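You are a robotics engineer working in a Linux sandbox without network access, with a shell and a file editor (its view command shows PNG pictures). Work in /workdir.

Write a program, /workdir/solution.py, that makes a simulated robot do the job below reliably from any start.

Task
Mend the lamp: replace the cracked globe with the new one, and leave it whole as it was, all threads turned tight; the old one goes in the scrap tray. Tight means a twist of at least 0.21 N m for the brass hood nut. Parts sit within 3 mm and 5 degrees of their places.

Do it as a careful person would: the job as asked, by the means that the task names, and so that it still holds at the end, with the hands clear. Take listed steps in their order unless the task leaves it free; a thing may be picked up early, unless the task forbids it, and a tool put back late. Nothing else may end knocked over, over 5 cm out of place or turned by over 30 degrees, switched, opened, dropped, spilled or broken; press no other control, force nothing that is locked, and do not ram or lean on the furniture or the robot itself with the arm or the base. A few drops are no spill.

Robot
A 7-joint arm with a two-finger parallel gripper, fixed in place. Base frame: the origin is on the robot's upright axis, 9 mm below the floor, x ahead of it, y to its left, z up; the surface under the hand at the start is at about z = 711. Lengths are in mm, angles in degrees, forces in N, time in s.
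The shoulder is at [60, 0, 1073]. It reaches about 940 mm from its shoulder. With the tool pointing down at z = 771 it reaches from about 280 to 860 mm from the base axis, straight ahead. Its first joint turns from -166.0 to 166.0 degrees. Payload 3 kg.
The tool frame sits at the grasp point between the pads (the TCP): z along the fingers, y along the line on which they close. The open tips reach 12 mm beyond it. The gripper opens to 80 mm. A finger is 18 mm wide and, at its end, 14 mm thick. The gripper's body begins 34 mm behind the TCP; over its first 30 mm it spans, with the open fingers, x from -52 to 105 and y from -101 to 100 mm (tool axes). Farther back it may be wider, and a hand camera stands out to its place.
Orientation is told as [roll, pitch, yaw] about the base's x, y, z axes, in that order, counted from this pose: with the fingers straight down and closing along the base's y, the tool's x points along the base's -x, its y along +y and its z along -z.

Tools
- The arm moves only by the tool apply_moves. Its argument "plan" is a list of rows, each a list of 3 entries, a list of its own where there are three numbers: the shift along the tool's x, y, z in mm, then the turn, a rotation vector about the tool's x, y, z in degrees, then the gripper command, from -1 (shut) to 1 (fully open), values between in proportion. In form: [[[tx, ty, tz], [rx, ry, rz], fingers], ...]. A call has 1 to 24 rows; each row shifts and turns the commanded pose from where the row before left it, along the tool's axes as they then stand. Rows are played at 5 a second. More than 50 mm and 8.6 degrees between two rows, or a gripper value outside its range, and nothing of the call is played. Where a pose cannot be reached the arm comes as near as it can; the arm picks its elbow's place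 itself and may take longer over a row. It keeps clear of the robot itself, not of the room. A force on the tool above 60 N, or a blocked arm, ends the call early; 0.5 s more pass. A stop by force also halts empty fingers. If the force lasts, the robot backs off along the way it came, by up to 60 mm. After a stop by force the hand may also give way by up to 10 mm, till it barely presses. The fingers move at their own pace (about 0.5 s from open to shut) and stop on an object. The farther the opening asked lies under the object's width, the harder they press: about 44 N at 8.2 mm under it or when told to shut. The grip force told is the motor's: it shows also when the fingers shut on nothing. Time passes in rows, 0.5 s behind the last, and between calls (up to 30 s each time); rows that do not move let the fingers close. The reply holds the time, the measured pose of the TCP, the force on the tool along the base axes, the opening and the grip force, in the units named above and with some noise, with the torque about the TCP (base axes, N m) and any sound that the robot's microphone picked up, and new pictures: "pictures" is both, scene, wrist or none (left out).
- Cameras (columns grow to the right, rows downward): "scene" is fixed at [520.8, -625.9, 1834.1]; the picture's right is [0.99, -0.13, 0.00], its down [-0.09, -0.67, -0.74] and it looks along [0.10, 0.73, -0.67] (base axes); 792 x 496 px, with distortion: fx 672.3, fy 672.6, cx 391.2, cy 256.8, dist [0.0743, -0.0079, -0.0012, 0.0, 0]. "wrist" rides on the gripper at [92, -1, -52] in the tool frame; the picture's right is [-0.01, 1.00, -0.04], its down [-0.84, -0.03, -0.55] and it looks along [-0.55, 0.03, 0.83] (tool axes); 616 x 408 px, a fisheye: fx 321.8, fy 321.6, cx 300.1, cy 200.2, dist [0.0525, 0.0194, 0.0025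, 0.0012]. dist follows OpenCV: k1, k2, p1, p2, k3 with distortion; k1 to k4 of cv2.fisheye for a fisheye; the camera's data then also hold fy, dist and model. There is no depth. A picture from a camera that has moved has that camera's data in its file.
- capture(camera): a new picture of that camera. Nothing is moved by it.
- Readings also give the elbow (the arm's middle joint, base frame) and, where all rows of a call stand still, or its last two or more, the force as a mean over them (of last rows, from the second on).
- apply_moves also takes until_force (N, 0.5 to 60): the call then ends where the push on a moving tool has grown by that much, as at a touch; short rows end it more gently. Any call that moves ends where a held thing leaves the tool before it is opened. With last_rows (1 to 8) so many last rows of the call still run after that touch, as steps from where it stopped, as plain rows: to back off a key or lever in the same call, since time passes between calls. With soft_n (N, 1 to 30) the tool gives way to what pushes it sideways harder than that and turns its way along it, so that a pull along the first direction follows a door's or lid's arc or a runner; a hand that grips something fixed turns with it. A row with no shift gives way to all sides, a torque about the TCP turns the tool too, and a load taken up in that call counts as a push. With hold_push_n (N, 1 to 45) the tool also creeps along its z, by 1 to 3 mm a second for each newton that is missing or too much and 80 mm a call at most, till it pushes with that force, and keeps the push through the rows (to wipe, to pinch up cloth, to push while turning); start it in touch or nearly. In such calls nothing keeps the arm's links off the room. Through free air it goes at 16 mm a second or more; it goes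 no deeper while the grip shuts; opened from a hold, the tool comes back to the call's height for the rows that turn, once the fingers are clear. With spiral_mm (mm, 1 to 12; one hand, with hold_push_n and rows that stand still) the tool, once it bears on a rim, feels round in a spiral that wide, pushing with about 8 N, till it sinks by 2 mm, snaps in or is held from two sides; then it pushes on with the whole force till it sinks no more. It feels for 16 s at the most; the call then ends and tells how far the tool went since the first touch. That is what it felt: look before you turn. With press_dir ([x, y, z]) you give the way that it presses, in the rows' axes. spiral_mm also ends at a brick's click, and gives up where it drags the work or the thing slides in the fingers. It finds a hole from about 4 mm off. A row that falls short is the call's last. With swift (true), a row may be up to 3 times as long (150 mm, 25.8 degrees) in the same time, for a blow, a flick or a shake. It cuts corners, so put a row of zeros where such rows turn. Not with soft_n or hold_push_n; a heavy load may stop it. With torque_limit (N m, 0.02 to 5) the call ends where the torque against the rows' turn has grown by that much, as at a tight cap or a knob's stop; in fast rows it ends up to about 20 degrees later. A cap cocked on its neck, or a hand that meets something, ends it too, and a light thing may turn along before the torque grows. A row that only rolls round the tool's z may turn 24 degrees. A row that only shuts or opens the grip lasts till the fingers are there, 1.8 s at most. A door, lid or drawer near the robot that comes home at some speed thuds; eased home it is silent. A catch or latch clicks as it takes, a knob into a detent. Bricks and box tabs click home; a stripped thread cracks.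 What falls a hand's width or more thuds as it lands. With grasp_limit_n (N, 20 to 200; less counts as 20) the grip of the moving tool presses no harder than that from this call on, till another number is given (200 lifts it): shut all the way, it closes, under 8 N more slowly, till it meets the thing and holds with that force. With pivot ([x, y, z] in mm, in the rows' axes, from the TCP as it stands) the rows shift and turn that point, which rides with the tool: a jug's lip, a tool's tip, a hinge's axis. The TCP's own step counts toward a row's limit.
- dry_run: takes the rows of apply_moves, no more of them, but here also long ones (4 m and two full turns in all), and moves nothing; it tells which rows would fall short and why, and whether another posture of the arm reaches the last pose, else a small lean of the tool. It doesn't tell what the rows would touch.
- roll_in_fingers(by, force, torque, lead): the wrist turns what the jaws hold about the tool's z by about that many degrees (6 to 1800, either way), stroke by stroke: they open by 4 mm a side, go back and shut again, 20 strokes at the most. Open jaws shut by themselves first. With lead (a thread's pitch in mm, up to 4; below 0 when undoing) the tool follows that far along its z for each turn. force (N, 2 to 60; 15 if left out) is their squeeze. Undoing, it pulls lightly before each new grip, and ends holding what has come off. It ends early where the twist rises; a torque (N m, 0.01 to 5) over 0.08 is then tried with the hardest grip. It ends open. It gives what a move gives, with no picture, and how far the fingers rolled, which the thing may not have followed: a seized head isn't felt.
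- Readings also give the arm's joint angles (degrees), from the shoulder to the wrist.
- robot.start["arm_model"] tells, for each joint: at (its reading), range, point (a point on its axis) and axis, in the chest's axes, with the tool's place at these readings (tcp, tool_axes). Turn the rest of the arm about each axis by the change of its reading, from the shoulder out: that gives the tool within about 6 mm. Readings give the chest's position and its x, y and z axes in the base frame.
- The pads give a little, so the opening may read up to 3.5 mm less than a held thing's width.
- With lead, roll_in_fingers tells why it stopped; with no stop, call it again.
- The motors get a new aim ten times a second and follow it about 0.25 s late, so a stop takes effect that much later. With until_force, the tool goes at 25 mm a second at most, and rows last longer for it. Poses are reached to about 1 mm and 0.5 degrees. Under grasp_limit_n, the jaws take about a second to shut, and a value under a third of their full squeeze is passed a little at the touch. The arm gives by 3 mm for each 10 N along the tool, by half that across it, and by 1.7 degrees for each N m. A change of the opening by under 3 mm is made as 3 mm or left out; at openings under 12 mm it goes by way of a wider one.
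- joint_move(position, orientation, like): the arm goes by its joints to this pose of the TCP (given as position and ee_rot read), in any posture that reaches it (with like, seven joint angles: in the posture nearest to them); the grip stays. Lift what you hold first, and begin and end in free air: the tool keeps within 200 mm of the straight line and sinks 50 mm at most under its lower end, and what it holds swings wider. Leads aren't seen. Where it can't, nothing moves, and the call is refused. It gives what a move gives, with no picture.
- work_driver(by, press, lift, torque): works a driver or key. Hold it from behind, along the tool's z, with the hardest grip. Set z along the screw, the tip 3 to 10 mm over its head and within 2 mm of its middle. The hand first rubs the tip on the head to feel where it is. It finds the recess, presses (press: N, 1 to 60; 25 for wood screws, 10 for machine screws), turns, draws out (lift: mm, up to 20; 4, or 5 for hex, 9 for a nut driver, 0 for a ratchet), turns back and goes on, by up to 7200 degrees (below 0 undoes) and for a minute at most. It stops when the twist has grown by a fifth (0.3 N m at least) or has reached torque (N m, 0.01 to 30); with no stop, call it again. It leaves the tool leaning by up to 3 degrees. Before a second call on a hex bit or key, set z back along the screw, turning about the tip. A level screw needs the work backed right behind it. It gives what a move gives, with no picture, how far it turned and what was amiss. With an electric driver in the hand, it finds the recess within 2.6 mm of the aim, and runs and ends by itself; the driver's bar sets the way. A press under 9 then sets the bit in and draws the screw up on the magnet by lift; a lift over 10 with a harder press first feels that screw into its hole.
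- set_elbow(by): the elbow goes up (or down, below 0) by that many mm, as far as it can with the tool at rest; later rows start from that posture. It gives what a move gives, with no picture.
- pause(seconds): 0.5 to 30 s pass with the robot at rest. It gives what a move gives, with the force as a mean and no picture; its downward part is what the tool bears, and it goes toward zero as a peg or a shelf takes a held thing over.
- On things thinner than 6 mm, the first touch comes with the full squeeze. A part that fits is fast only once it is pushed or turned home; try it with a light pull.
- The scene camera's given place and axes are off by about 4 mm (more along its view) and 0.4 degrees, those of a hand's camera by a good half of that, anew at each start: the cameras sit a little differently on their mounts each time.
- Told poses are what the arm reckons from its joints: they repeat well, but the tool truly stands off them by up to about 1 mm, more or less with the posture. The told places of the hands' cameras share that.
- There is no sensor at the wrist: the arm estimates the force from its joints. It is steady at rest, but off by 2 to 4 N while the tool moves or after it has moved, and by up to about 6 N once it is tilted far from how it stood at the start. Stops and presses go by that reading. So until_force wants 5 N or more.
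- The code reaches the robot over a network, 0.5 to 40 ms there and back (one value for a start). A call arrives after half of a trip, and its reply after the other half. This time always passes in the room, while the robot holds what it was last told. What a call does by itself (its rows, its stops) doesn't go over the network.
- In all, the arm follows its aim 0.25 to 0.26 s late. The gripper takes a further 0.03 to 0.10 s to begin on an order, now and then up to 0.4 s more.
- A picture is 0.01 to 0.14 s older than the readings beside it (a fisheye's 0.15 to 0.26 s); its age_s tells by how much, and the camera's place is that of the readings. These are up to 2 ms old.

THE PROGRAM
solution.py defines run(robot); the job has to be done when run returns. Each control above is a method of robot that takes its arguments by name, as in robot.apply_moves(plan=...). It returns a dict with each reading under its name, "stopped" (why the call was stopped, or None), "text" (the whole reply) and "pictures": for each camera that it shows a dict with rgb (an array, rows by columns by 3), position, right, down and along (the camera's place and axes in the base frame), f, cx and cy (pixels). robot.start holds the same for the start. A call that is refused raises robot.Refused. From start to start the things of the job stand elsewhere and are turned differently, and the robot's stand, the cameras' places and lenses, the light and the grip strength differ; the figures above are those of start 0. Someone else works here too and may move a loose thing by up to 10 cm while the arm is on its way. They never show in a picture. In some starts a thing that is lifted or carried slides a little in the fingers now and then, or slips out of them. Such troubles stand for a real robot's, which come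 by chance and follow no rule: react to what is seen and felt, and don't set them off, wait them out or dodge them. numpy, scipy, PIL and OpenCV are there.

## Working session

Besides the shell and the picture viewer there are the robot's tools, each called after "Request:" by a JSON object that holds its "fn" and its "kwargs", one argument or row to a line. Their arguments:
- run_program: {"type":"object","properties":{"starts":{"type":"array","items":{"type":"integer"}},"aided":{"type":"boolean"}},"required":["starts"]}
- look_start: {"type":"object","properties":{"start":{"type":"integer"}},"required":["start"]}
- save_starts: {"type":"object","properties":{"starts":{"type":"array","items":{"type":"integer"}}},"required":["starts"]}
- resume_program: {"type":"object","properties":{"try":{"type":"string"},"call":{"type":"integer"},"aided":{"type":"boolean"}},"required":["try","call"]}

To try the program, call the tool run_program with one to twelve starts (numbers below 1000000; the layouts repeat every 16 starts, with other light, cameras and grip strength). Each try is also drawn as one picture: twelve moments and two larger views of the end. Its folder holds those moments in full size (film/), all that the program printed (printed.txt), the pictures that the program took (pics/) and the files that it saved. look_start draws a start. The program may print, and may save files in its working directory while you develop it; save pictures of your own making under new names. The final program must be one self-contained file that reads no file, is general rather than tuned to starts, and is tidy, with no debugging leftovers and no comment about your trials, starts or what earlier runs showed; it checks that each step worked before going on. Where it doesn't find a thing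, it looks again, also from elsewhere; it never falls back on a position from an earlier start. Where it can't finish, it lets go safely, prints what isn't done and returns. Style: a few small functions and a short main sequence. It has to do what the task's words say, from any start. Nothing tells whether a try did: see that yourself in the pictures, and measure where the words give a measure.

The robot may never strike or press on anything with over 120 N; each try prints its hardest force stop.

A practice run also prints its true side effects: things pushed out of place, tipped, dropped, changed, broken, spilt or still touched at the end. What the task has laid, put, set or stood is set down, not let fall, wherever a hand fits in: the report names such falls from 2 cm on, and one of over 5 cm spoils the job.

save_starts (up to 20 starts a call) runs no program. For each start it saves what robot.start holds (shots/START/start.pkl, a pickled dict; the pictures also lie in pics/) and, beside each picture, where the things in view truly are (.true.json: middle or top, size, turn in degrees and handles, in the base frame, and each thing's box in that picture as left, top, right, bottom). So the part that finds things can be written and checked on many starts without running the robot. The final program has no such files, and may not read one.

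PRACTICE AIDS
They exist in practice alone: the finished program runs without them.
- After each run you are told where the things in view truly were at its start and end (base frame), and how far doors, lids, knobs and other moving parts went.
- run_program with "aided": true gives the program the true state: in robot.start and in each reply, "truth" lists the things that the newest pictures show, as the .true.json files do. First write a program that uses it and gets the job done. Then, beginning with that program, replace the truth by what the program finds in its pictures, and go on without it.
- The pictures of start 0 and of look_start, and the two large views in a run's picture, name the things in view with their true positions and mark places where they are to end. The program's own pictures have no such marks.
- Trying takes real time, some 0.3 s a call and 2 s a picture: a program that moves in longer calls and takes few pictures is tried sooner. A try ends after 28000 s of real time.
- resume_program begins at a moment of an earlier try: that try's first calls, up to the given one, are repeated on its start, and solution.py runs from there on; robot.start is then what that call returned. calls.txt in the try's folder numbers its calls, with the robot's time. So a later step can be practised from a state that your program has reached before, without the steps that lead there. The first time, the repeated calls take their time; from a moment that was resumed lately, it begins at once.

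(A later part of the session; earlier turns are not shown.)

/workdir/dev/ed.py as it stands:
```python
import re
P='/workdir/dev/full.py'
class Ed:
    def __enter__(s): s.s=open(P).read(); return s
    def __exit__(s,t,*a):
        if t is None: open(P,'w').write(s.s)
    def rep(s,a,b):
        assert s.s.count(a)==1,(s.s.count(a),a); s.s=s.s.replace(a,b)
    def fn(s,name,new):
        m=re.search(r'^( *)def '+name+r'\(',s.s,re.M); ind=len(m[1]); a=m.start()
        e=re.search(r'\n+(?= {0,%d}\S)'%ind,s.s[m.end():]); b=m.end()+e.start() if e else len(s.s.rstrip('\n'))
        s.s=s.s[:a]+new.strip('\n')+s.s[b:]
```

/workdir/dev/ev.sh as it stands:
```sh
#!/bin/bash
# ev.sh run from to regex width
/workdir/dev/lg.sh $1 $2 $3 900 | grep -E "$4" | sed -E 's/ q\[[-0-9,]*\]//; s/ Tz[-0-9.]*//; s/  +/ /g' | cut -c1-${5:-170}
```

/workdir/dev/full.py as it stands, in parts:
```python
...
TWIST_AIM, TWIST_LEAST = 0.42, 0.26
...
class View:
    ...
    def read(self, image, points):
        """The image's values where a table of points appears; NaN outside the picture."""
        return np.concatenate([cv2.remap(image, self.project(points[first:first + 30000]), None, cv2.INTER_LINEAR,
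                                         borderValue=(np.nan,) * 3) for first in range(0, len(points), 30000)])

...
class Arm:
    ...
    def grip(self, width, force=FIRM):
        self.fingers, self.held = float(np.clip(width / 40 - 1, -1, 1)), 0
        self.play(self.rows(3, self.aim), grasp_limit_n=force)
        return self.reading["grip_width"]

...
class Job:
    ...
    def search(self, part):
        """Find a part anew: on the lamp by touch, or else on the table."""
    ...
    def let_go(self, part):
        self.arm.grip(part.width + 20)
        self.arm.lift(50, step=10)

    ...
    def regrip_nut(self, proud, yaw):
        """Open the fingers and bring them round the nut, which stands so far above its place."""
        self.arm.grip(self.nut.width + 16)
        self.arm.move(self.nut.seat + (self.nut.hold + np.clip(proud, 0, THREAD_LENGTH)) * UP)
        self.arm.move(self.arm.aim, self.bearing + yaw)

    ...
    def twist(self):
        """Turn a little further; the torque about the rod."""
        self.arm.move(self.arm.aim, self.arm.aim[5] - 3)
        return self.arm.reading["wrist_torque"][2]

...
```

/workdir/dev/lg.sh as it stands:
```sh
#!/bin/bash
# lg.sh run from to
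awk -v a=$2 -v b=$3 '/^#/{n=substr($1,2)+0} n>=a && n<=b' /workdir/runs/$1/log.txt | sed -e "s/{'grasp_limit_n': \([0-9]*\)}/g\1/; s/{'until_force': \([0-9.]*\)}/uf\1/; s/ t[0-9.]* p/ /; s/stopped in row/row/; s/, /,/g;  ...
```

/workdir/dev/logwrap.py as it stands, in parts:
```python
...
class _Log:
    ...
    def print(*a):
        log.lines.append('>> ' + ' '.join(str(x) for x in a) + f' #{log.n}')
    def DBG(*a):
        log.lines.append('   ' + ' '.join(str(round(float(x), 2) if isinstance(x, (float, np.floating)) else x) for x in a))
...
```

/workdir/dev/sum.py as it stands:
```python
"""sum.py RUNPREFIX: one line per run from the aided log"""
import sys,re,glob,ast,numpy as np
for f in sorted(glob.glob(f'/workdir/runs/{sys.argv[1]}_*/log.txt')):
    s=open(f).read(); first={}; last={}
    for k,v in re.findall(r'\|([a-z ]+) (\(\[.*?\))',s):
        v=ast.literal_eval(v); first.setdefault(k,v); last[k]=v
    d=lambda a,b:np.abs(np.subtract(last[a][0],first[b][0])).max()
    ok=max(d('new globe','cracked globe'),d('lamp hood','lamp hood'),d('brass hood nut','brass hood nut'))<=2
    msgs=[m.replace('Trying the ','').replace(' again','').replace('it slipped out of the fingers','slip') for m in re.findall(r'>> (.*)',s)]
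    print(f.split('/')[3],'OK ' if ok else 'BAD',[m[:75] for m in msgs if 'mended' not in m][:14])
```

Request:
{"fn": "resume_program", "kwargs": {
  "try": "021_start118",
  "call": 601,
  "aided": true
}}

```text
start 118: the program ran to its end; ended at 932 s after 104 calls; force stops 0; side effects: none; picture: runs/022_start118/film.png
truly, at the start (base frame, mm): new globe middle [755.0, 238.0, 688.0], turned 147.0 degrees; lamp hood middle [662.0, 340.0, 838.0], turned -57.0 degrees; brass hood nut middle [662.0, 340.0, 857.0], turned -57.0 degrees; cracked globe middle [662.0, 340.0, 799.0], turned -57.0 degrees; scrap tray top [478.0, 604.0, 659.0], turned -65.0 degrees
truly, at the end (base frame, mm): new globe middle [663.0, 341.0, 799.0], turned 66.0 degrees; lamp hood middle [663.0, 340.0, 838.0], turned -17.0 degrees; brass hood nut middle [662.0, 340.0, 857.0], turned -44.0 degrees; cracked globe middle [477.0, 607.0, 692.0], turned -61.0 degrees; scrap tray top [479.0, 606.0, 659.0], turned -65.0 degrees; leaflet middle [965.0, 348.0, 779.0], turned -63.0 degrees; scrap tray middle [479.0, 606.0, 671.0], turned -65.0 degrees
180 -58:-6
-2 -58:-4 -58:-5 -58:-2 -58:-1 -58:-7
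-3 -58:29 -58:35 -59:28 -59:18 -59:17 -59:0 -59:3 -59:4 -59:-6 -59:-13 -59:-9 -59:6 -59:19 -59:19 -59:8 -59:20 -59:21 -60:21 -60:26 -60:16
-20 -60:-6 -60:17 -60:-8
-60 -60:2
3 -60:-44 -60:-36 -60:-30 -59:-28 -59:-36 -59:-24 -59:-22 -59:-24 -59:-8 -59:-15 -59:-10 -59:-13 -59:-8 -58:-11 -58:-4 -58:3 -58:-12 -58:-25 -58:-39 -58:-38 -55:-23 -53:-21 -49:-15 -46:-38 -43:-20 -40:-26 -32:-2 -29:-3 -26:2 -23:-1
-1.5 -24:-8 -25:-8 -27:0 -28:-2 -30:-4 -31:-8 -33:-7 -34:-3 -36:3 -9:-7 -10:-1 -12:-9 -13:-1 -15:-4 -16:-2 -18:-4 -19:0 -20:1 -22:-1 -24:-3 -25:-15 -27:-12 -28:-8 -30:-15 -31:-18 -32:-16 -34:-11 -35:-21 -37:-23 -38:-15 -40:-4 -41:4 -42:4 -43:4 -43:5 -43:-2 -44:13 -44:4 -44:4 -44:2
```

```bash
cd /workdir/dev && ./ev.sh 021_start124 246 2000 'FORCED|^>>|high |   feel|^ feel|heard|let_go>grip|twists' 170 | head -30; cat ../runs/021_start124/printed.txt | tail -3; ls ../runs/021_start124 | head; grep -c . ../runs/021_start124/calls.txt; grep -n -i "thud" ../runs/021_start124/calls.txt | cut -c1-200 | head
```

```text
>> Trying the cracked globe again: it slipped out of the fingers. #246
 feel cracked globe -0.0
#268 set_down>let_go>grip g200 [695.9,343.2,863.9] [-0.1,0.0,28.5] F[-0.1,-1.1,-0.3] w74.0/0.0 
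 high new globe 0.78
#301 seat>let_go>grip g200 [713.7,-19.5,995.1] [0.0,-0.1,-2.1] F[0.4,-0.5,-0.3] w74.0/0.0 
 feel new globe -0.0
 FORCED drop ('hood','seat')
>> Trying the hood again: it slipped out of the fingers. #328
 feel hood -6.65
 high hood 1.1
#390 seat>let_go>grip g200 [713.7,-20.0,1014.0] [0.2,-0.2,-1.9] F[-0.4,-0.2,0.3] w54.8/0.1 |new globe ([714,-20,952],97,0) |hood ([713,-21,999],-129,0)
 feel hood -0.15
 feel nut -7.3
 FORCED drop ('nut','screw_on')
>> Trying the nut again: it slipped out of the fingers. #451
 feel nut -6.2
 high nut 0.15
 twists -0.15 [ 0.26 0.38 0.31 0.11 0.21 0.13 0.21 0.05 0.26 0.07 -0.07 -0.13 0.16 0.08 -0.07 0.1 0.43 0.14 0.34 0.37 0.34 0.23 0.13 -0.04 -0.08 0.09 -0.07 -0.16 0.03 0.2
#606 tighten>let_go>grip g200 [714.0,-19.2,1028.3] [-0.1,-0.3,-23.4] F[-0.9,-0.6,-0.4] w47.0/0.1 
 feel nut 0.0
 twists -0.24 [0.62 0.41 0.25 0.42 0.4 0.49]
#652 tighten>let_go>grip g200 [713.6,-18.9,1029.0] [0.0,-0.1,54.5] F[-1.4,-0.6,-0.2] w46.8/0.0 
 feel nut -0.1
>> The lamp is mended,and the cracked globe is in the scrap tray. #660
['The lamp is mended, and the cracked globe is in the scrap'] real 706
calls.txt
film
film.png
log.txt
pics
pics.pkl
printed.txt
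solution.py
662
```

```bash
cd /workdir/dev && ./ev.sh 021_start124 322 540 '\|hood|\|nut|close' 150 | grep -v regrip | head -32; python3 - <<'EOF'
import re
Ls=open('/workdir/runs/021_start124/log.txt').read().split('\n')
print(' '.join(f"{re.search(r', (-?[0-9]+).[0-9]] F',l)[1]}:{100*float(re.search(r'Tz(\S+)',l)[1]):.0f}" + ((' n'+re.search(r'nut \(\[.*?\], (-?\d+)',l)[1]) if 'nut (' in l else '') for l in Ls if 'tighten>twist' in l))
EOF
```

```text
 close hood 0.99
 close hood 0.99
#382 take>grasp>grip g200 [453.0,-10.1,805.7] [0.0,0.2,-0.2] F[0.2,0.7,0.1] w33.8/37.0 |hood ([453,-10,791],-127,0)
#383 <lambda>>take>lift [454.1,-9.9,859.6] [0.0,0.2,-0.2] F[-0.7,-0.4,-1.2] w33.8/37.0 |hood ([454,-10,845],-127,0)
#384 lower_onto_lamp>travel>rise [453.0,-10.8,1084.2] [0.1,0.0,-0.2] F[-0.4,-1.1,-2.4] w33.8/37.1 |hood ([453,-11,1070],-127,0)
#385 seat>lower_onto_lamp>travel [713.9,-20.0,1083.4] [0.2,-0.2,-1.9] F[-1.5,-0.2,-2.6] w33.8/37.1 |hood ([714,-20,1069],-129,0)
#386 seat>lower_onto_lamp>touch uf6 [713.7,-20.0,1014.2] [0.2,-0.2,-1.8] F[-0.7,0.4,-0.7] w33.8/37.5 |hood ([713,-20,999],-129,0)
#390 seat>let_go>grip g200 [713.7,-20.0,1014.0] [0.2,-0.2,-1.9] F[-0.4,-0.2,0.3] w54.8/0.1 |new globe ([714,-20,952],97,0) |hood ([713,-21,999],-129,0
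#394 seat>feel>touch uf6 [714.1,-19.6,1026.0] [0.1,-0.2,-1.8] F[-1.6,0.1,-1.2] w21.8/0.1 ['row 21: touch'] |new globe ([714,-20,952],96,0) |hood ([713
#395 feel>touch>lift [713.6,-20.0,1025.9] [0.1,-0.3,-1.8] F[-1.4,1.1,3.9] w21.8/0.1 |hood ([713,-21,999],-129,0)
#397 seat>feel>rise [714.3,-19.4,1082.0] [0.2,-0.2,-1.8] F[-1.1,-0.8,-0.3] w21.8/0.1 |hood ([713,-20,999],-129,0)
 close nut 0.05
 close nut 0.05
 close nut 0.86
 close nut 0.91
#447 <lambda>>take>lift [608.9,103.2,835.4] [0.0,0.0,-30.2] F[0.1,-1.2,-1.9] w26.0/37.0 |nut ([608,103,830],-28,0)
#448 lower_onto_lamp>travel>rise [608.5,102.4,1082.3] [0.0,0.1,-30.2] F[-1.1,-0.8,-2.3] w26.0/36.6 |nut ([607,103,1077],-28,0)
#451 screw_on>lower_onto_lamp>travel [637.3,69.7,1082.7] [0.0,0.2,15.9] F[-1.2,0.0,-0.8] w2.0/0.1 |nut ([632,75,786],12,0)
 close nut 0.87
 close nut 0.92
#489 take>grasp>grip g200 [634.3,75.9,792.1] [0.2,-0.1,-50.1] F[-0.8,-0.4,0.0] w25.2/36.5 |nut ([633,76,786],12,1)
#490 <lambda>>take>lift [633.8,75.5,836.4] [0.1,-0.1,-50.1] F[0.1,-0.1,-3.0] w25.2/37.1 |nut ([633,76,831],12,1)
#491 lower_onto_lamp>travel>rise [633.0,75.4,1083.5] [0.1,0.0,-50.1] F[-1.3,-0.6,-2.2] w25.2/37.3 |nut ([632,75,1078],12,1)
#492 screw_on>lower_onto_lamp>travel [713.4,-18.9,1083.0] [-0.1,0.0,138.0] F[-0.7,-0.1,-0.8] w25.2/37.6 |nut ([714,-20,1077],-160,1)
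#493 screw_on>lower_onto_lamp>touch uf6 [713.3,-19.1,1039.2] [-0.1,0.1,138.4] F[-1.3,0.2,-1.1] w25.0/36.9 ['row 17: touch'] |nut ([713,-20,1033],-158,
#494 lower_onto_lamp>touch>lift [713.6,-19.4,1036.4] [0.0,0.1,138.4] F[-0.8,-0.5,-0.9] w25.0/37.2 |nut ([713,-20,1030],-156,3)
#495 screw_on>lower_onto_lamp>touch uf6 [713.0,-19.7,1034.5] [0.0,0.1,138.4] F[-0.7,-0.1,0.3] w25.0/37.0 ['row 3: touch'] |nut ([713,-20,1028],-155,0)
#499 <lambda>>screw_on [713.2,-19.9,1034.0] [0.1,-0.2,-61.7] F[-4.1,-2.4,2.0] w25.0/37.1 |nut ([713,-20,1028],5,0)
#507 <lambda>>screw_on [712.7,-19.1,1033.5] [0.0,0.1,-61.8] F[-5.2,-0.7,0.5] w26.2/18.5 |nut ([713,-20,1027],165,0)
#512 <lambda>>screw_on [713.1,-19.6,1032.6] [0.2,0.1,-61.9] F[-3.5,-2.2,-1.6] w25.5/18.3 |nut ([713,-20,1027],-35,0)
#517 <lambda>>screw_on [713.5,-20.0,1032.4] [0.0,0.0,-62.0] F[-4.3,-2.8,0.4] w25.5/17.6 |nut ([713,-20,1026],132,0)
#522 <lambda>>screw_on [712.6,-18.9,1031.5] [0.0,0.0,-61.4] F[-6.2,-0.6,-0.8] w26.0/17.8 |nut ([713,-20,1025],-68,0)
105:-14 102:-15 99:-3 96:-10 93:-15 90:-39 87:-20 84:-7 81:-20 78:-5 75:-23 72:-13 69:11 67:23 64:16 60:-4 n-175 57:6 54:-2 51:6 48:-10 45:11 42:-8 39:-22 36:-28 33:1 30:-7 27:-22 24:-5 22:28 18:-1 n-176 16:19 12:22 9:19 6:8 3:-2 0:-19 -2:-23 -5:-6 -8:-22 -11:-31 -14:-12 -16:10 n-177 -19:4 -22:12 105:-40 102:-23 99:-33 96:-14 93:-37 90:-21 87:-22 84:-24 81:-26 78:-23 75:-11 72:-12 70:38 67:17 64:1 n-178 61:18 57:16 55:25
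```

```bash
cd /workdir/dev && python3 - <<'EOF'
import re,glob
for f in sorted(glob.glob('/workdir/runs/021_*/log.txt')+glob.glob('/workdir/runs/019_*1[01][018]/log.txt')):
    Ls=[l for l in open(f).read().split('\n') if ' p[' in l]; z=lambda l:float(re.search(r' p\[.*?, .*?, (.*?)\]',l)[1]); out=[]; n=0
    for i,l in enumerate(Ls):
        if 'comes_free' in l and 'comes_free' not in Ls[i-1]:
            a,b=z(l)-z(Ls[i-1]),z(Ls[i+1])-z(Ls[i-1]); n+=1
            out.append(f'{a:.1f}'+(f'/{b:.1f}' if a>=.7 else ''))
    print(f.split('/')[3][9:],' '.join(out))
EOF
./ev.sh 021_start119 142 400 'FORCED|^>>|choose [0-9]|left the tool|take>lift|let_go>grip' 180 | head -30
```

```text
100 0.0 0.1 0.0 0.0 0.0 0.1 0.0 0.0 0.0 4.9/8.5 0.0
101 0.0 0.0 0.0 0.0 0.0 0.0 0.0 0.0 0.0 5.3/9.2 0.0
108 0.0 0.1 0.0 0.0 0.0 0.0 0.0 0.0 0.1 4.1/8.6
110 0.0 0.1 0.1 0.0 0.0 0.0 0.0 0.1 0.1 0.0 0.0 0.0 5.1/9.3
111 0.0 0.0 0.1 0.0 0.1 0.0 0.0 0.1 0.0 0.1 5.3/9.1
102 0.0 0.1 0.1 0.0 0.0 0.0 0.0 0.0 3.6/8.6
113 0.0 0.0 0.0 0.0 0.0 0.0 0.0 0.0 0.0 5.2/9.5 3.1/7.9 0.0
115 0.0 0.0 0.0 0.1 0.0 0.0 0.0 0.0 0.0 3.7/8.2
118 0.0 0.1 0.0 0.1 0.1 0.1 0.0 0.0 5.3/9.2 0.0
119 0.1 0.1 0.1 0.0 0.0 0.0 0.1 0.0 0.0 0.1 0.0 0.0 5.0/8.4 0.0
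120 0.0 0.1 0.0 0.0 0.0 0.1 0.0 0.1 0.0 3.8/8.1
121 0.1 0.0 0.1 0.0 0.0 0.0 0.0 0.1 0.1 0.0 0.1 5.3/9.0
122 0.0 0.0 0.0 0.1 0.1 0.0 0.0 0.1 0.1 0.0 0.0 4.8/9.4
123 0.0 0.0 0.1 0.0 0.0 0.0 0.0 0.0 0.0 2.8/8.0 0.0
124 0.0 0.0 0.0 0.0 0.0 0.0 0.0 0.1 0.0 5.8/8.8 0.0
125 0.0 0.0 0.0 0.0 0.0 0.0 0.0 0.0 0.0 0.0 0.0 0.0 4.2/7.8 0.0
127 0.0 0.0 0.0 0.0 0.0 0.0 0.0 0.0 0.0 0.0 3.1/7.9 4.6/7.7
>> Trying the nut again: it slipped out of the fingers. #142
 choose 200 [608.57 37.96 753.9 ] 50 -15.0 1 3
 choose 367 [606.63 31.87 753.9 ] 413 0.0 1 7
 choose 309 [606.87 38.06 753.9 ] 55 -15.0 1 5
#183 <lambda>>take>lift [606.6,38.3,795.4] [0.0,15.0,55.2] F[0.1,0.7,-1.9] w21.7/51.8 |nut ([606,38,785],106,180)
 choose 256 [ 482.54 -324.22 753.9 ] -37 -15.0 2 76
#192 set_down>let_go>grip g200 [483.0,-324.5,754.0] [-0.1,15.0,-37.4] F[0.2,0.8,0.1] w42.8/0.0 |nut ([483,-323,744],14,180)
 choose 249 [ 482.54 -324.22 750.9 ] 324 0.0 1 47
 choose 249 [ 483.76 -322.8 750.9 ] 325 0.0 1 47
 choose 195 [ 483.68 -323.28 753.9 ] 309 -55.0 1 43
#213 <lambda>>take>lift [484.1,-323.1,795.6] [0.0,55.0,-51.1] F[0.0,2.2,-3.3] w0.0/40.0 ['row 7: the held thing left the tool']
>> Trying the nut again: it slipped out of the fingers. #213
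 choose 9 [ 481.85 -316.78 750.9 ] 330 0.0 1 48
 choose 249 [ 482.19 -318.47 750.9 ] 324 0.0 1 45
 choose 196 [ 482.18 -318.87 753.9 ] 291 -55.0 1 65
#255 <lambda>>take>lift [482.0,-318.0,795.3] [0.2,55.1,-69.4] F[0.7,1.1,-3.6] w21.4/52.3 |nut ([482,-318,785],13,180)
 choose 189 [515.02 -71.18 752.9 ] 22 30.0 2 46
#264 set_down>let_go>grip g200 [515.2,-71.1,751.0] [-0.1,-29.9,21.9] F[0.9,2.1,1.3] w43.4/0.0 |nut ([523,-71,747],113,86)
 choose 160 [524.1 -67.57 753.9 ] 22 0.0 1 71
 choose 160 [522.33 -71.32 753.9 ] 21 0.0 1 73
 choose 118 [522.87 -71.39 753.9 ] 21 -50.0 1 24
#285 <lambda>>take>lift [523.6,-70.7,795.8] [0.3,49.9,20.8] F[0.4,-1.0,-3.7] w21.1/52.2 |nut ([523,-71,789],114,86)
 choose 41 [ 595.12 -129.2 752.9 ] -14 30.0 1 60
#289 park>set_down>travel [595.6,-128.2,885.9] [-0.1,-29.8,-13.6] F[0.3,-0.1,-0.2] w0.0/39.8 ['heard: thud','row 4: the held thing left the tool'] |nut ([589,-127,747],76,86)
>> Trying the nut again: it slipped out of the fingers. #289
 choose 159 [ 585.71 -125.16 753.9 ] -15 0.0 1 51
 choose 159 [ 588.73 -126.46 753.9 ] 343 0.0 1 50
 choose 118 [ 588.95 -126.89 753.9 ] 162 -50.0 1 47
#333 <lambda>>take>lift [588.6,-126.1,794.9] [0.0,50.2,161.7] F[3.1,0.1,0.3] w21.1/51.7 |nut ([590,-126,788],74,85)
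 choose 41 [ 595.12 -129.2 752.9 ] -14 30.0 1 60
```

```bash
cd /workdir/dev && cat > e5.py <<'EOF'
from ed import Ed
with Ed() as e:
    e.fn('tighten','''
    def tighten(self):
        """Turn the nut in small steps with a firm grip; the highest twist that it bore, as a mean of six readings."""
        self.regrip_nut(0, 110)
        idle = np.mean([self.twist() for _ in range(12)])
        self.arm.grip(0)
        twists, borne = [], 0.0
        while len(twists) < 40 and borne < TWIST_AIM:
            twists.append(self.twist() - idle)
            borne = max(borne, sum(twists[-6:]) / 6)
        DBG("twists", idle, borne, np.array(twists))
        self.let_go(self.nut)
        return borne
''')
    e.rep("TWIST_AIM, TWIST_LEAST = 0.42, 0.26","TWIST_AIM, TWIST_LEAST = 0.42, 0.27")
EOF
python3 e5.py; cat full.py logwrap.py > ../solution.py
```

```text
(no output)
```

Request:
{"fn": "run_program", "kwargs": {
  "starts": [128,129,130,131,132,133,134,135,136,137,138,139],
  "aided": true
}}

```text
start 128: the program ran to its end; ended at 937 s after 648 calls; force stops 0; side effects: none; picture: runs/023_start128/film.png
truly, at the start (base frame, mm): new globe middle [641.0, 189.0, 747.0], turned -40.0 degrees; lamp hood middle [628.0, 452.0, 914.0], turned -79.0 degrees; brass hood nut middle [628.0, 452.0, 936.0], turned -79.0 degrees; cracked globe middle [628.0, 452.0, 871.0], turned -79.0 degrees; scrap tray top [525.0, 643.0, 715.0], turned -73.0 degrees
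truly, at the end (base frame, mm): new globe middle [628.0, 452.0, 871.0], turned -21.0 degrees; lamp hood middle [629.0, 452.0, 914.0], turned -81.0 degrees; brass hood nut middle [504.0, 351.0, 719.0], turned -35.0 degrees; cracked globe middle [526.0, 648.0, 751.0], turned -63.0 degrees; scrap tray top [525.0, 643.0, 715.0], turned -73.0 degrees
['Stopped, because the nut could not be put in its place. N'] real 956

start 129: the program ran to its end; ended at 725 s after 507 calls; force stops 0; side effects: none; picture: runs/023_start129/film.png
truly, at the start (base frame, mm): new globe middle [620.0, 170.0, 783.0], turned -15.0 degrees; lamp hood middle [630.0, 358.0, 939.0], turned -50.0 degrees; brass hood nut middle [630.0, 358.0, 960.0], turned -50.0 degrees; cracked globe middle [630.0, 358.0, 899.0], turned -50.0 degrees; scrap tray top [531.0, 660.0, 753.0], turned -18.0 degrees
truly, at the end (base frame, mm): new globe middle [630.0, 358.0, 899.0], turned -9.0 degrees; lamp hood middle [630.0, 358.0, 939.0], turned -45.0 degrees; brass hood nut middle [630.0, 358.0, 960.0], turned -156.0 degrees; cracked globe middle [532.0, 659.0, 787.0], turned -25.0 degrees; scrap tray top [531.0, 660.0, 753.0], turned -18.0 degrees
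['The lamp is mended, and the cracked globe is in the scrap'] real 769

start 130: the program ran to its end; ended at 652 s after 439 calls; force stops 0; side effects: none; picture: runs/023_start130/film.png
truly, at the start (base frame, mm): new globe middle [662.0, -168.0, 716.0], turned -168.0 degrees; lamp hood middle [644.0, -33.0, 872.0], turned -91.0 degrees; brass hood nut middle [644.0, -33.0, 892.0], turned -91.0 degrees; cracked globe middle [644.0, -33.0, 831.0], turned -91.0 degrees; scrap tray top [594.0, 157.0, 686.0], turned -53.0 degrees
truly, at the end (base frame, mm): new globe middle [644.0, -33.0, 831.0], turned -132.0 degrees; lamp hood middle [644.0, -33.0, 872.0], turned -90.0 degrees; brass hood nut middle [644.0, -33.0, 892.0], turned -50.0 degrees; cracked globe middle [599.0, 156.0, 720.0], turned -100.0 degrees; scrap tray top [594.0, 157.0, 686.0], turned -53.0 degrees; scrap tray middle [594.0, 157.0, 699.0], turned -53.0 degrees
['The lamp is mended, and the cracked globe is in the scrap'] real 646

start 131: the program ran to its end; ended at 652 s after 449 calls; force stops 0; side effects: none; picture: runs/023_start131/film.png
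truly, at the start (base frame, mm): new globe middle [716.0, 210.0, 745.0], turned 83.0 degrees; lamp hood middle [667.0, 341.0, 919.0], turned -48.0 degrees; brass hood nut middle [667.0, 341.0, 942.0], turned -48.0 degrees; cracked globe middle [667.0, 341.0, 874.0], turned -48.0 degrees; scrap tray top [420.0, 595.0, 712.0], turned -33.0 degrees
truly, at the end (base frame, mm): new globe middle [668.0, 341.0, 874.0], turned 1.0 degrees; lamp hood middle [667.0, 341.0, 919.0], turned -15.0 degrees; brass hood nut middle [667.0, 341.0, 942.0], turned 73.0 degrees; cracked globe middle [415.0, 603.0, 749.0], turned -18.0 degrees; scrap tray top [420.0, 595.0, 712.0], turned -33.0 degrees
['The lamp is mended, and the cracked globe is in the scrap'] real 648

start 132: the program ran to its end; ended at 601 s after 403 calls; force stops 0; side effects: none; picture: runs/023_start132/film.png
truly, at the start (base frame, mm): new globe middle [755.0, 222.0, 793.0], turned 77.0 degrees; lamp hood middle [629.0, 418.0, 968.0], turned -50.0 degrees; brass hood nut middle [629.0, 418.0, 991.0], turned -50.0 degrees; cracked globe middle [629.0, 418.0, 923.0], turned -50.0 degrees; scrap tray top [434.0, 611.0, 759.0], turned -42.0 degrees
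truly, at the end (base frame, mm): new globe middle [629.0, 419.0, 923.0], turned 92.0 degrees; lamp hood middle [629.0, 418.0, 968.0], turned -54.0 degrees; brass hood nut middle [629.0, 418.0, 991.0], turned -38.0 degrees; cracked globe middle [432.0, 614.0, 797.0], turned -24.0 degrees; scrap tray top [434.0, 611.0, 759.0], turned -42.0 degrees
['The lamp is mended, and the cracked globe is in the scrap'] real 619

start 133: the program ran to its end; ended at 552 s after 350 calls; force stops 0; side effects: none; picture: runs/023_start133/film.png
truly, at the start (base frame, mm): new globe middle [798.0, 318.0, 858.0], turned -117.0 degrees; lamp hood middle [609.0, 478.0, 1031.0], turned -39.0 degrees; brass hood nut middle [609.0, 478.0, 1054.0], turned -39.0 degrees; cracked globe middle [609.0, 478.0, 986.0], turned -39.0 degrees; scrap tray top [341.0, 737.0, 824.0], turned -71.0 degrees
truly, at the end (base frame, mm): new globe middle [609.0, 478.0, 986.0], turned -105.0 degrees; lamp hood middle [609.0, 478.0, 1031.0], turned -37.0 degrees; brass hood nut middle [609.0, 478.0, 1054.0], turned 19.0 degrees; cracked globe middle [337.0, 747.0, 862.0], turned -9.0 degrees; scrap tray top [341.0, 737.0, 824.0], turned -71.0 degrees
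['The lamp is mended, and the cracked globe is in the scrap'] real 570

start 134: the program ran to its end; ended at 918 s after 639 calls; force stops 0; side effects: none; picture: runs/023_start134/film.png
truly, at the start (base frame, mm): new globe middle [755.0, 238.0, 688.0], turned 147.0 degrees; lamp hood middle [662.0, 340.0, 838.0], turned -57.0 degrees; brass hood nut middle [662.0, 340.0, 857.0], turned -57.0 degrees; cracked globe middle [662.0, 340.0, 799.0], turned -57.0 degrees; scrap tray top [478.0, 604.0, 659.0], turned -65.0 degrees
truly, at the end (base frame, mm): new globe middle [663.0, 341.0, 799.0], turned 67.0 degrees; lamp hood middle [662.0, 341.0, 838.0], turned -55.0 degrees; brass hood nut middle [522.0, 261.0, 663.0], turned 159.0 degrees; cracked globe middle [480.0, 607.0, 692.0], turned -29.0 degrees; scrap tray top [478.0, 604.0, 659.0], turned -65.0 degrees
['Stopped, because the nut could not be put in its place. N'] real 909

start 135: the program ran to its end; ended at 592 s after 398 calls; force stops 0; side effects: none; picture: runs/023_start135/film.png
truly, at the start (base frame, mm): new globe middle [676.0, -427.0, 770.0], turned 75.0 degrees; lamp hood middle [726.0, -232.0, 929.0], turned -96.0 degrees; brass hood nut middle [726.0, -232.0, 950.0], turned -96.0 degrees; cracked globe middle [726.0, -232.0, 888.0], turned -96.0 degrees; scrap tray top [671.0, 95.0, 740.0], turned -127.0 degrees
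truly, at the end (base frame, mm): new globe middle [725.0, -231.0, 888.0], turned 85.0 degrees; lamp hood middle [725.0, -231.0, 929.0], turned -94.0 degrees; brass hood nut middle [726.0, -232.0, 950.0], turned 37.0 degrees; cracked globe middle [671.0, 99.0, 774.0], turned -65.0 degrees; scrap tray top [671.0, 95.0, 740.0], turned -127.0 degrees
['The lamp is mended, and the cracked globe is in the scrap'] real 635

start 136: the program ran to its end; ended at 585 s after 385 calls; force stops 0; side effects: none; picture: runs/023_start136/film.png
truly, at the start (base frame, mm): new globe middle [476.0, 528.0, 683.0], turned -24.0 degrees; lamp hood middle [384.0, 376.0, 849.0], turned -44.0 degrees; brass hood nut middle [384.0, 376.0, 871.0], turned -44.0 degrees; cracked globe middle [384.0, 376.0, 806.0], turned -44.0 degrees; scrap tray top [302.0, 611.0, 651.0], turned -73.0 degrees
truly, at the end (base frame, mm): new globe middle [384.0, 376.0, 806.0], turned 5.0 degrees; lamp hood middle [384.0, 376.0, 849.0], turned -34.0 degrees; brass hood nut middle [384.0, 376.0, 871.0], turned 83.0 degrees; cracked globe middle [310.0, 606.0, 687.0], turned -54.0 degrees; scrap tray top [302.0, 611.0, 651.0], turned -73.0 degrees
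['The lamp is mended, and the cracked globe is in the scrap'] real 614

start 137: the program ran to its end; ended at 577 s after 398 calls; force stops 0; side effects: none; picture: runs/023_start137/film.png
truly, at the start (base frame, mm): new globe middle [669.0, 350.0, 755.0], turned -166.0 degrees; lamp hood middle [588.0, 468.0, 930.0], turned -42.0 degrees; brass hood nut middle [588.0, 468.0, 953.0], turned -42.0 degrees; cracked globe middle [588.0, 468.0, 884.0], turned -42.0 degrees; scrap tray top [478.0, 688.0, 721.0], turned -28.0 degrees
truly, at the end (base frame, mm): new globe middle [589.0, 468.0, 884.0], turned 115.0 degrees; lamp hood middle [589.0, 469.0, 930.0], turned -35.0 degrees; brass hood nut middle [588.0, 468.0, 953.0], turned -39.0 degrees; cracked globe middle [476.0, 689.0, 759.0], turned -24.0 degrees; scrap tray top [478.0, 688.0, 721.0], turned -28.0 degrees
['The lamp is mended, and the cracked globe is in the scrap'] real 595

start 138: the program ran to its end; ended at 579 s after 372 calls; force stops 0; side effects: none; picture: runs/023_start138/film.png
truly, at the start (base frame, mm): new globe middle [578.0, 514.0, 713.0], turned -90.0 degrees; lamp hood middle [538.0, 635.0, 862.0], turned -39.0 degrees; brass hood nut middle [538.0, 635.0, 882.0], turned -39.0 degrees; cracked globe middle [538.0, 635.0, 823.0], turned -39.0 degrees; scrap tray top [320.0, 723.0, 684.0], turned 12.0 degrees
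truly, at the end (base frame, mm): new globe middle [539.0, 635.0, 823.0], turned -137.0 degrees; lamp hood middle [539.0, 635.0, 862.0], turned -36.0 degrees; brass hood nut middle [538.0, 635.0, 882.0], turned -23.0 degrees; cracked globe middle [324.0, 726.0, 716.0], turned -25.0 degrees; scrap tray top [320.0, 723.0, 684.0], turned 12.0 degrees; scrap tray middle [320.0, 723.0, 697.0], turned 12.0 degrees
['The lamp is mended, and the cracked globe is in the scrap'] real 592

start 139: the program ran to its end; ended at 521 s after 347 calls; force stops 1, the hardest at 60 N; side effects: none; picture: runs/023_start139/film.png
truly, at the start (base frame, mm): new globe middle [614.0, 319.0, 703.0], turned -35.0 degrees; lamp hood middle [546.0, 565.0, 852.0], turned -38.0 degrees; brass hood nut middle [546.0, 565.0, 872.0], turned -38.0 degrees; cracked globe middle [546.0, 565.0, 813.0], turned -38.0 degrees; scrap tray top [343.0, 676.0, 674.0], turned -53.0 degrees
truly, at the end (base frame, mm): new globe middle [546.0, 566.0, 813.0], turned -15.0 degrees; lamp hood middle [546.0, 565.0, 852.0], turned -38.0 degrees; brass hood nut middle [378.0, 366.0, 681.0], turned -16.0 degrees; cracked globe middle [346.0, 675.0, 706.0], turned -19.0 degrees; scrap tray top [343.0, 676.0, 674.0], turned -53.0 degrees; scrap tray middle [343.0, 676.0, 686.0], turned -53.0 degrees
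['Stopped, because the nut could not be put in its place. N'] real 518
```

```bash
cd /workdir/dev && python3 sum.py 023; cat ev.sh lg.sh; wc -l full.py
```

```text
023_start128 BAD ['nut: its thread did not catch. #264', 'nut: its thread did not catch. #305', 'nut: its thread did not catch. #346', 'nut: its thread did not catch. #387', 'nut: its thread did not catch. #428', 'nut: its thread did not catch. #469', 'nut: its thread did not catch. #510', 'nut: its thread did not catch. #551', 'nut: its thread did not catch. #592', 'nut: its thread did not catch. #633', 'Stopped, because the nut could not be put in its place. Not done: screw the']
023_start129 OK  ['nut: its thread did not catch. #265', 'nut: slip. #268', 'nut: the arm stopped: out of reach. #305']
023_start130 OK  ['nut: slip. #261', 'nut: its thread did not catch. #311']
023_start131 OK  ['nut: slip. #120', 'hood: slip. #264']
023_start132 OK  ['new globe: slip. #191']
023_start133 OK  []
023_start134 BAD ['nut: its thread did not catch. #255', 'nut: its thread did not catch. #296', 'nut: its thread did not catch. #337', 'nut: its thread did not catch. #378', 'nut: its thread did not catch. #419', 'nut: its thread did not catch. #460', 'nut: its thread did not catch. #501', 'nut: its thread did not catch. #542', 'nut: its thread did not catch. #583', 'nut: its thread did not catch. #624', 'Stopped, because the nut could not be put in its place. Not done: screw the']
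023_start135 OK  []
023_start136 OK  []
023_start137 OK  []
023_start138 OK  []
023_start139 BAD ['nut: its thread did not catch. #263', 'nut: it does not show where it was set down. #276', 'nut: the arm stopped: out of reach. #332', 'nut: the arm stopped: out of reach. #334', 'nut: the arm stopped: out of reach. #336', 'nut: the arm stopped: out of reach. #338', 'nut: the arm stopped: out of reach. #340', 'nut: the arm stopped: out of reach. #342', 'nut: the arm stopped: out of reach. #344', 'Stopped, because the nut could not be put in its place. Not done: screw the']
#!/bin/bash
# ev.sh run from to regex width
/workdir/dev/lg.sh $1 $2 $3 900 | grep -E "$4" | sed -E 's/ q\[[-0-9,]*\]//; s/ Tz[-0-9.]*//; s/  +/ /g' | cut -c1-${5:-170}
#!/bin/bash
# lg.sh run from to
awk -v a=$2 -v b=$3 '/^#/{n=substr($1,2)+0} n>=a && n<=b' /workdir/runs/$1/log.txt | sed -e "s/{'grasp_limit_n': \([0-9]*\)}/g\1/; s/{'until_force': \([0-9.]*\)}/uf\1/; s/ t[0-9.]* p/ /; s/stopped in row/row/; s/, /,/g; s/brass hood //; s/lamp hood/hood/" | cut -c1-${4:-230}
879 full.py
```

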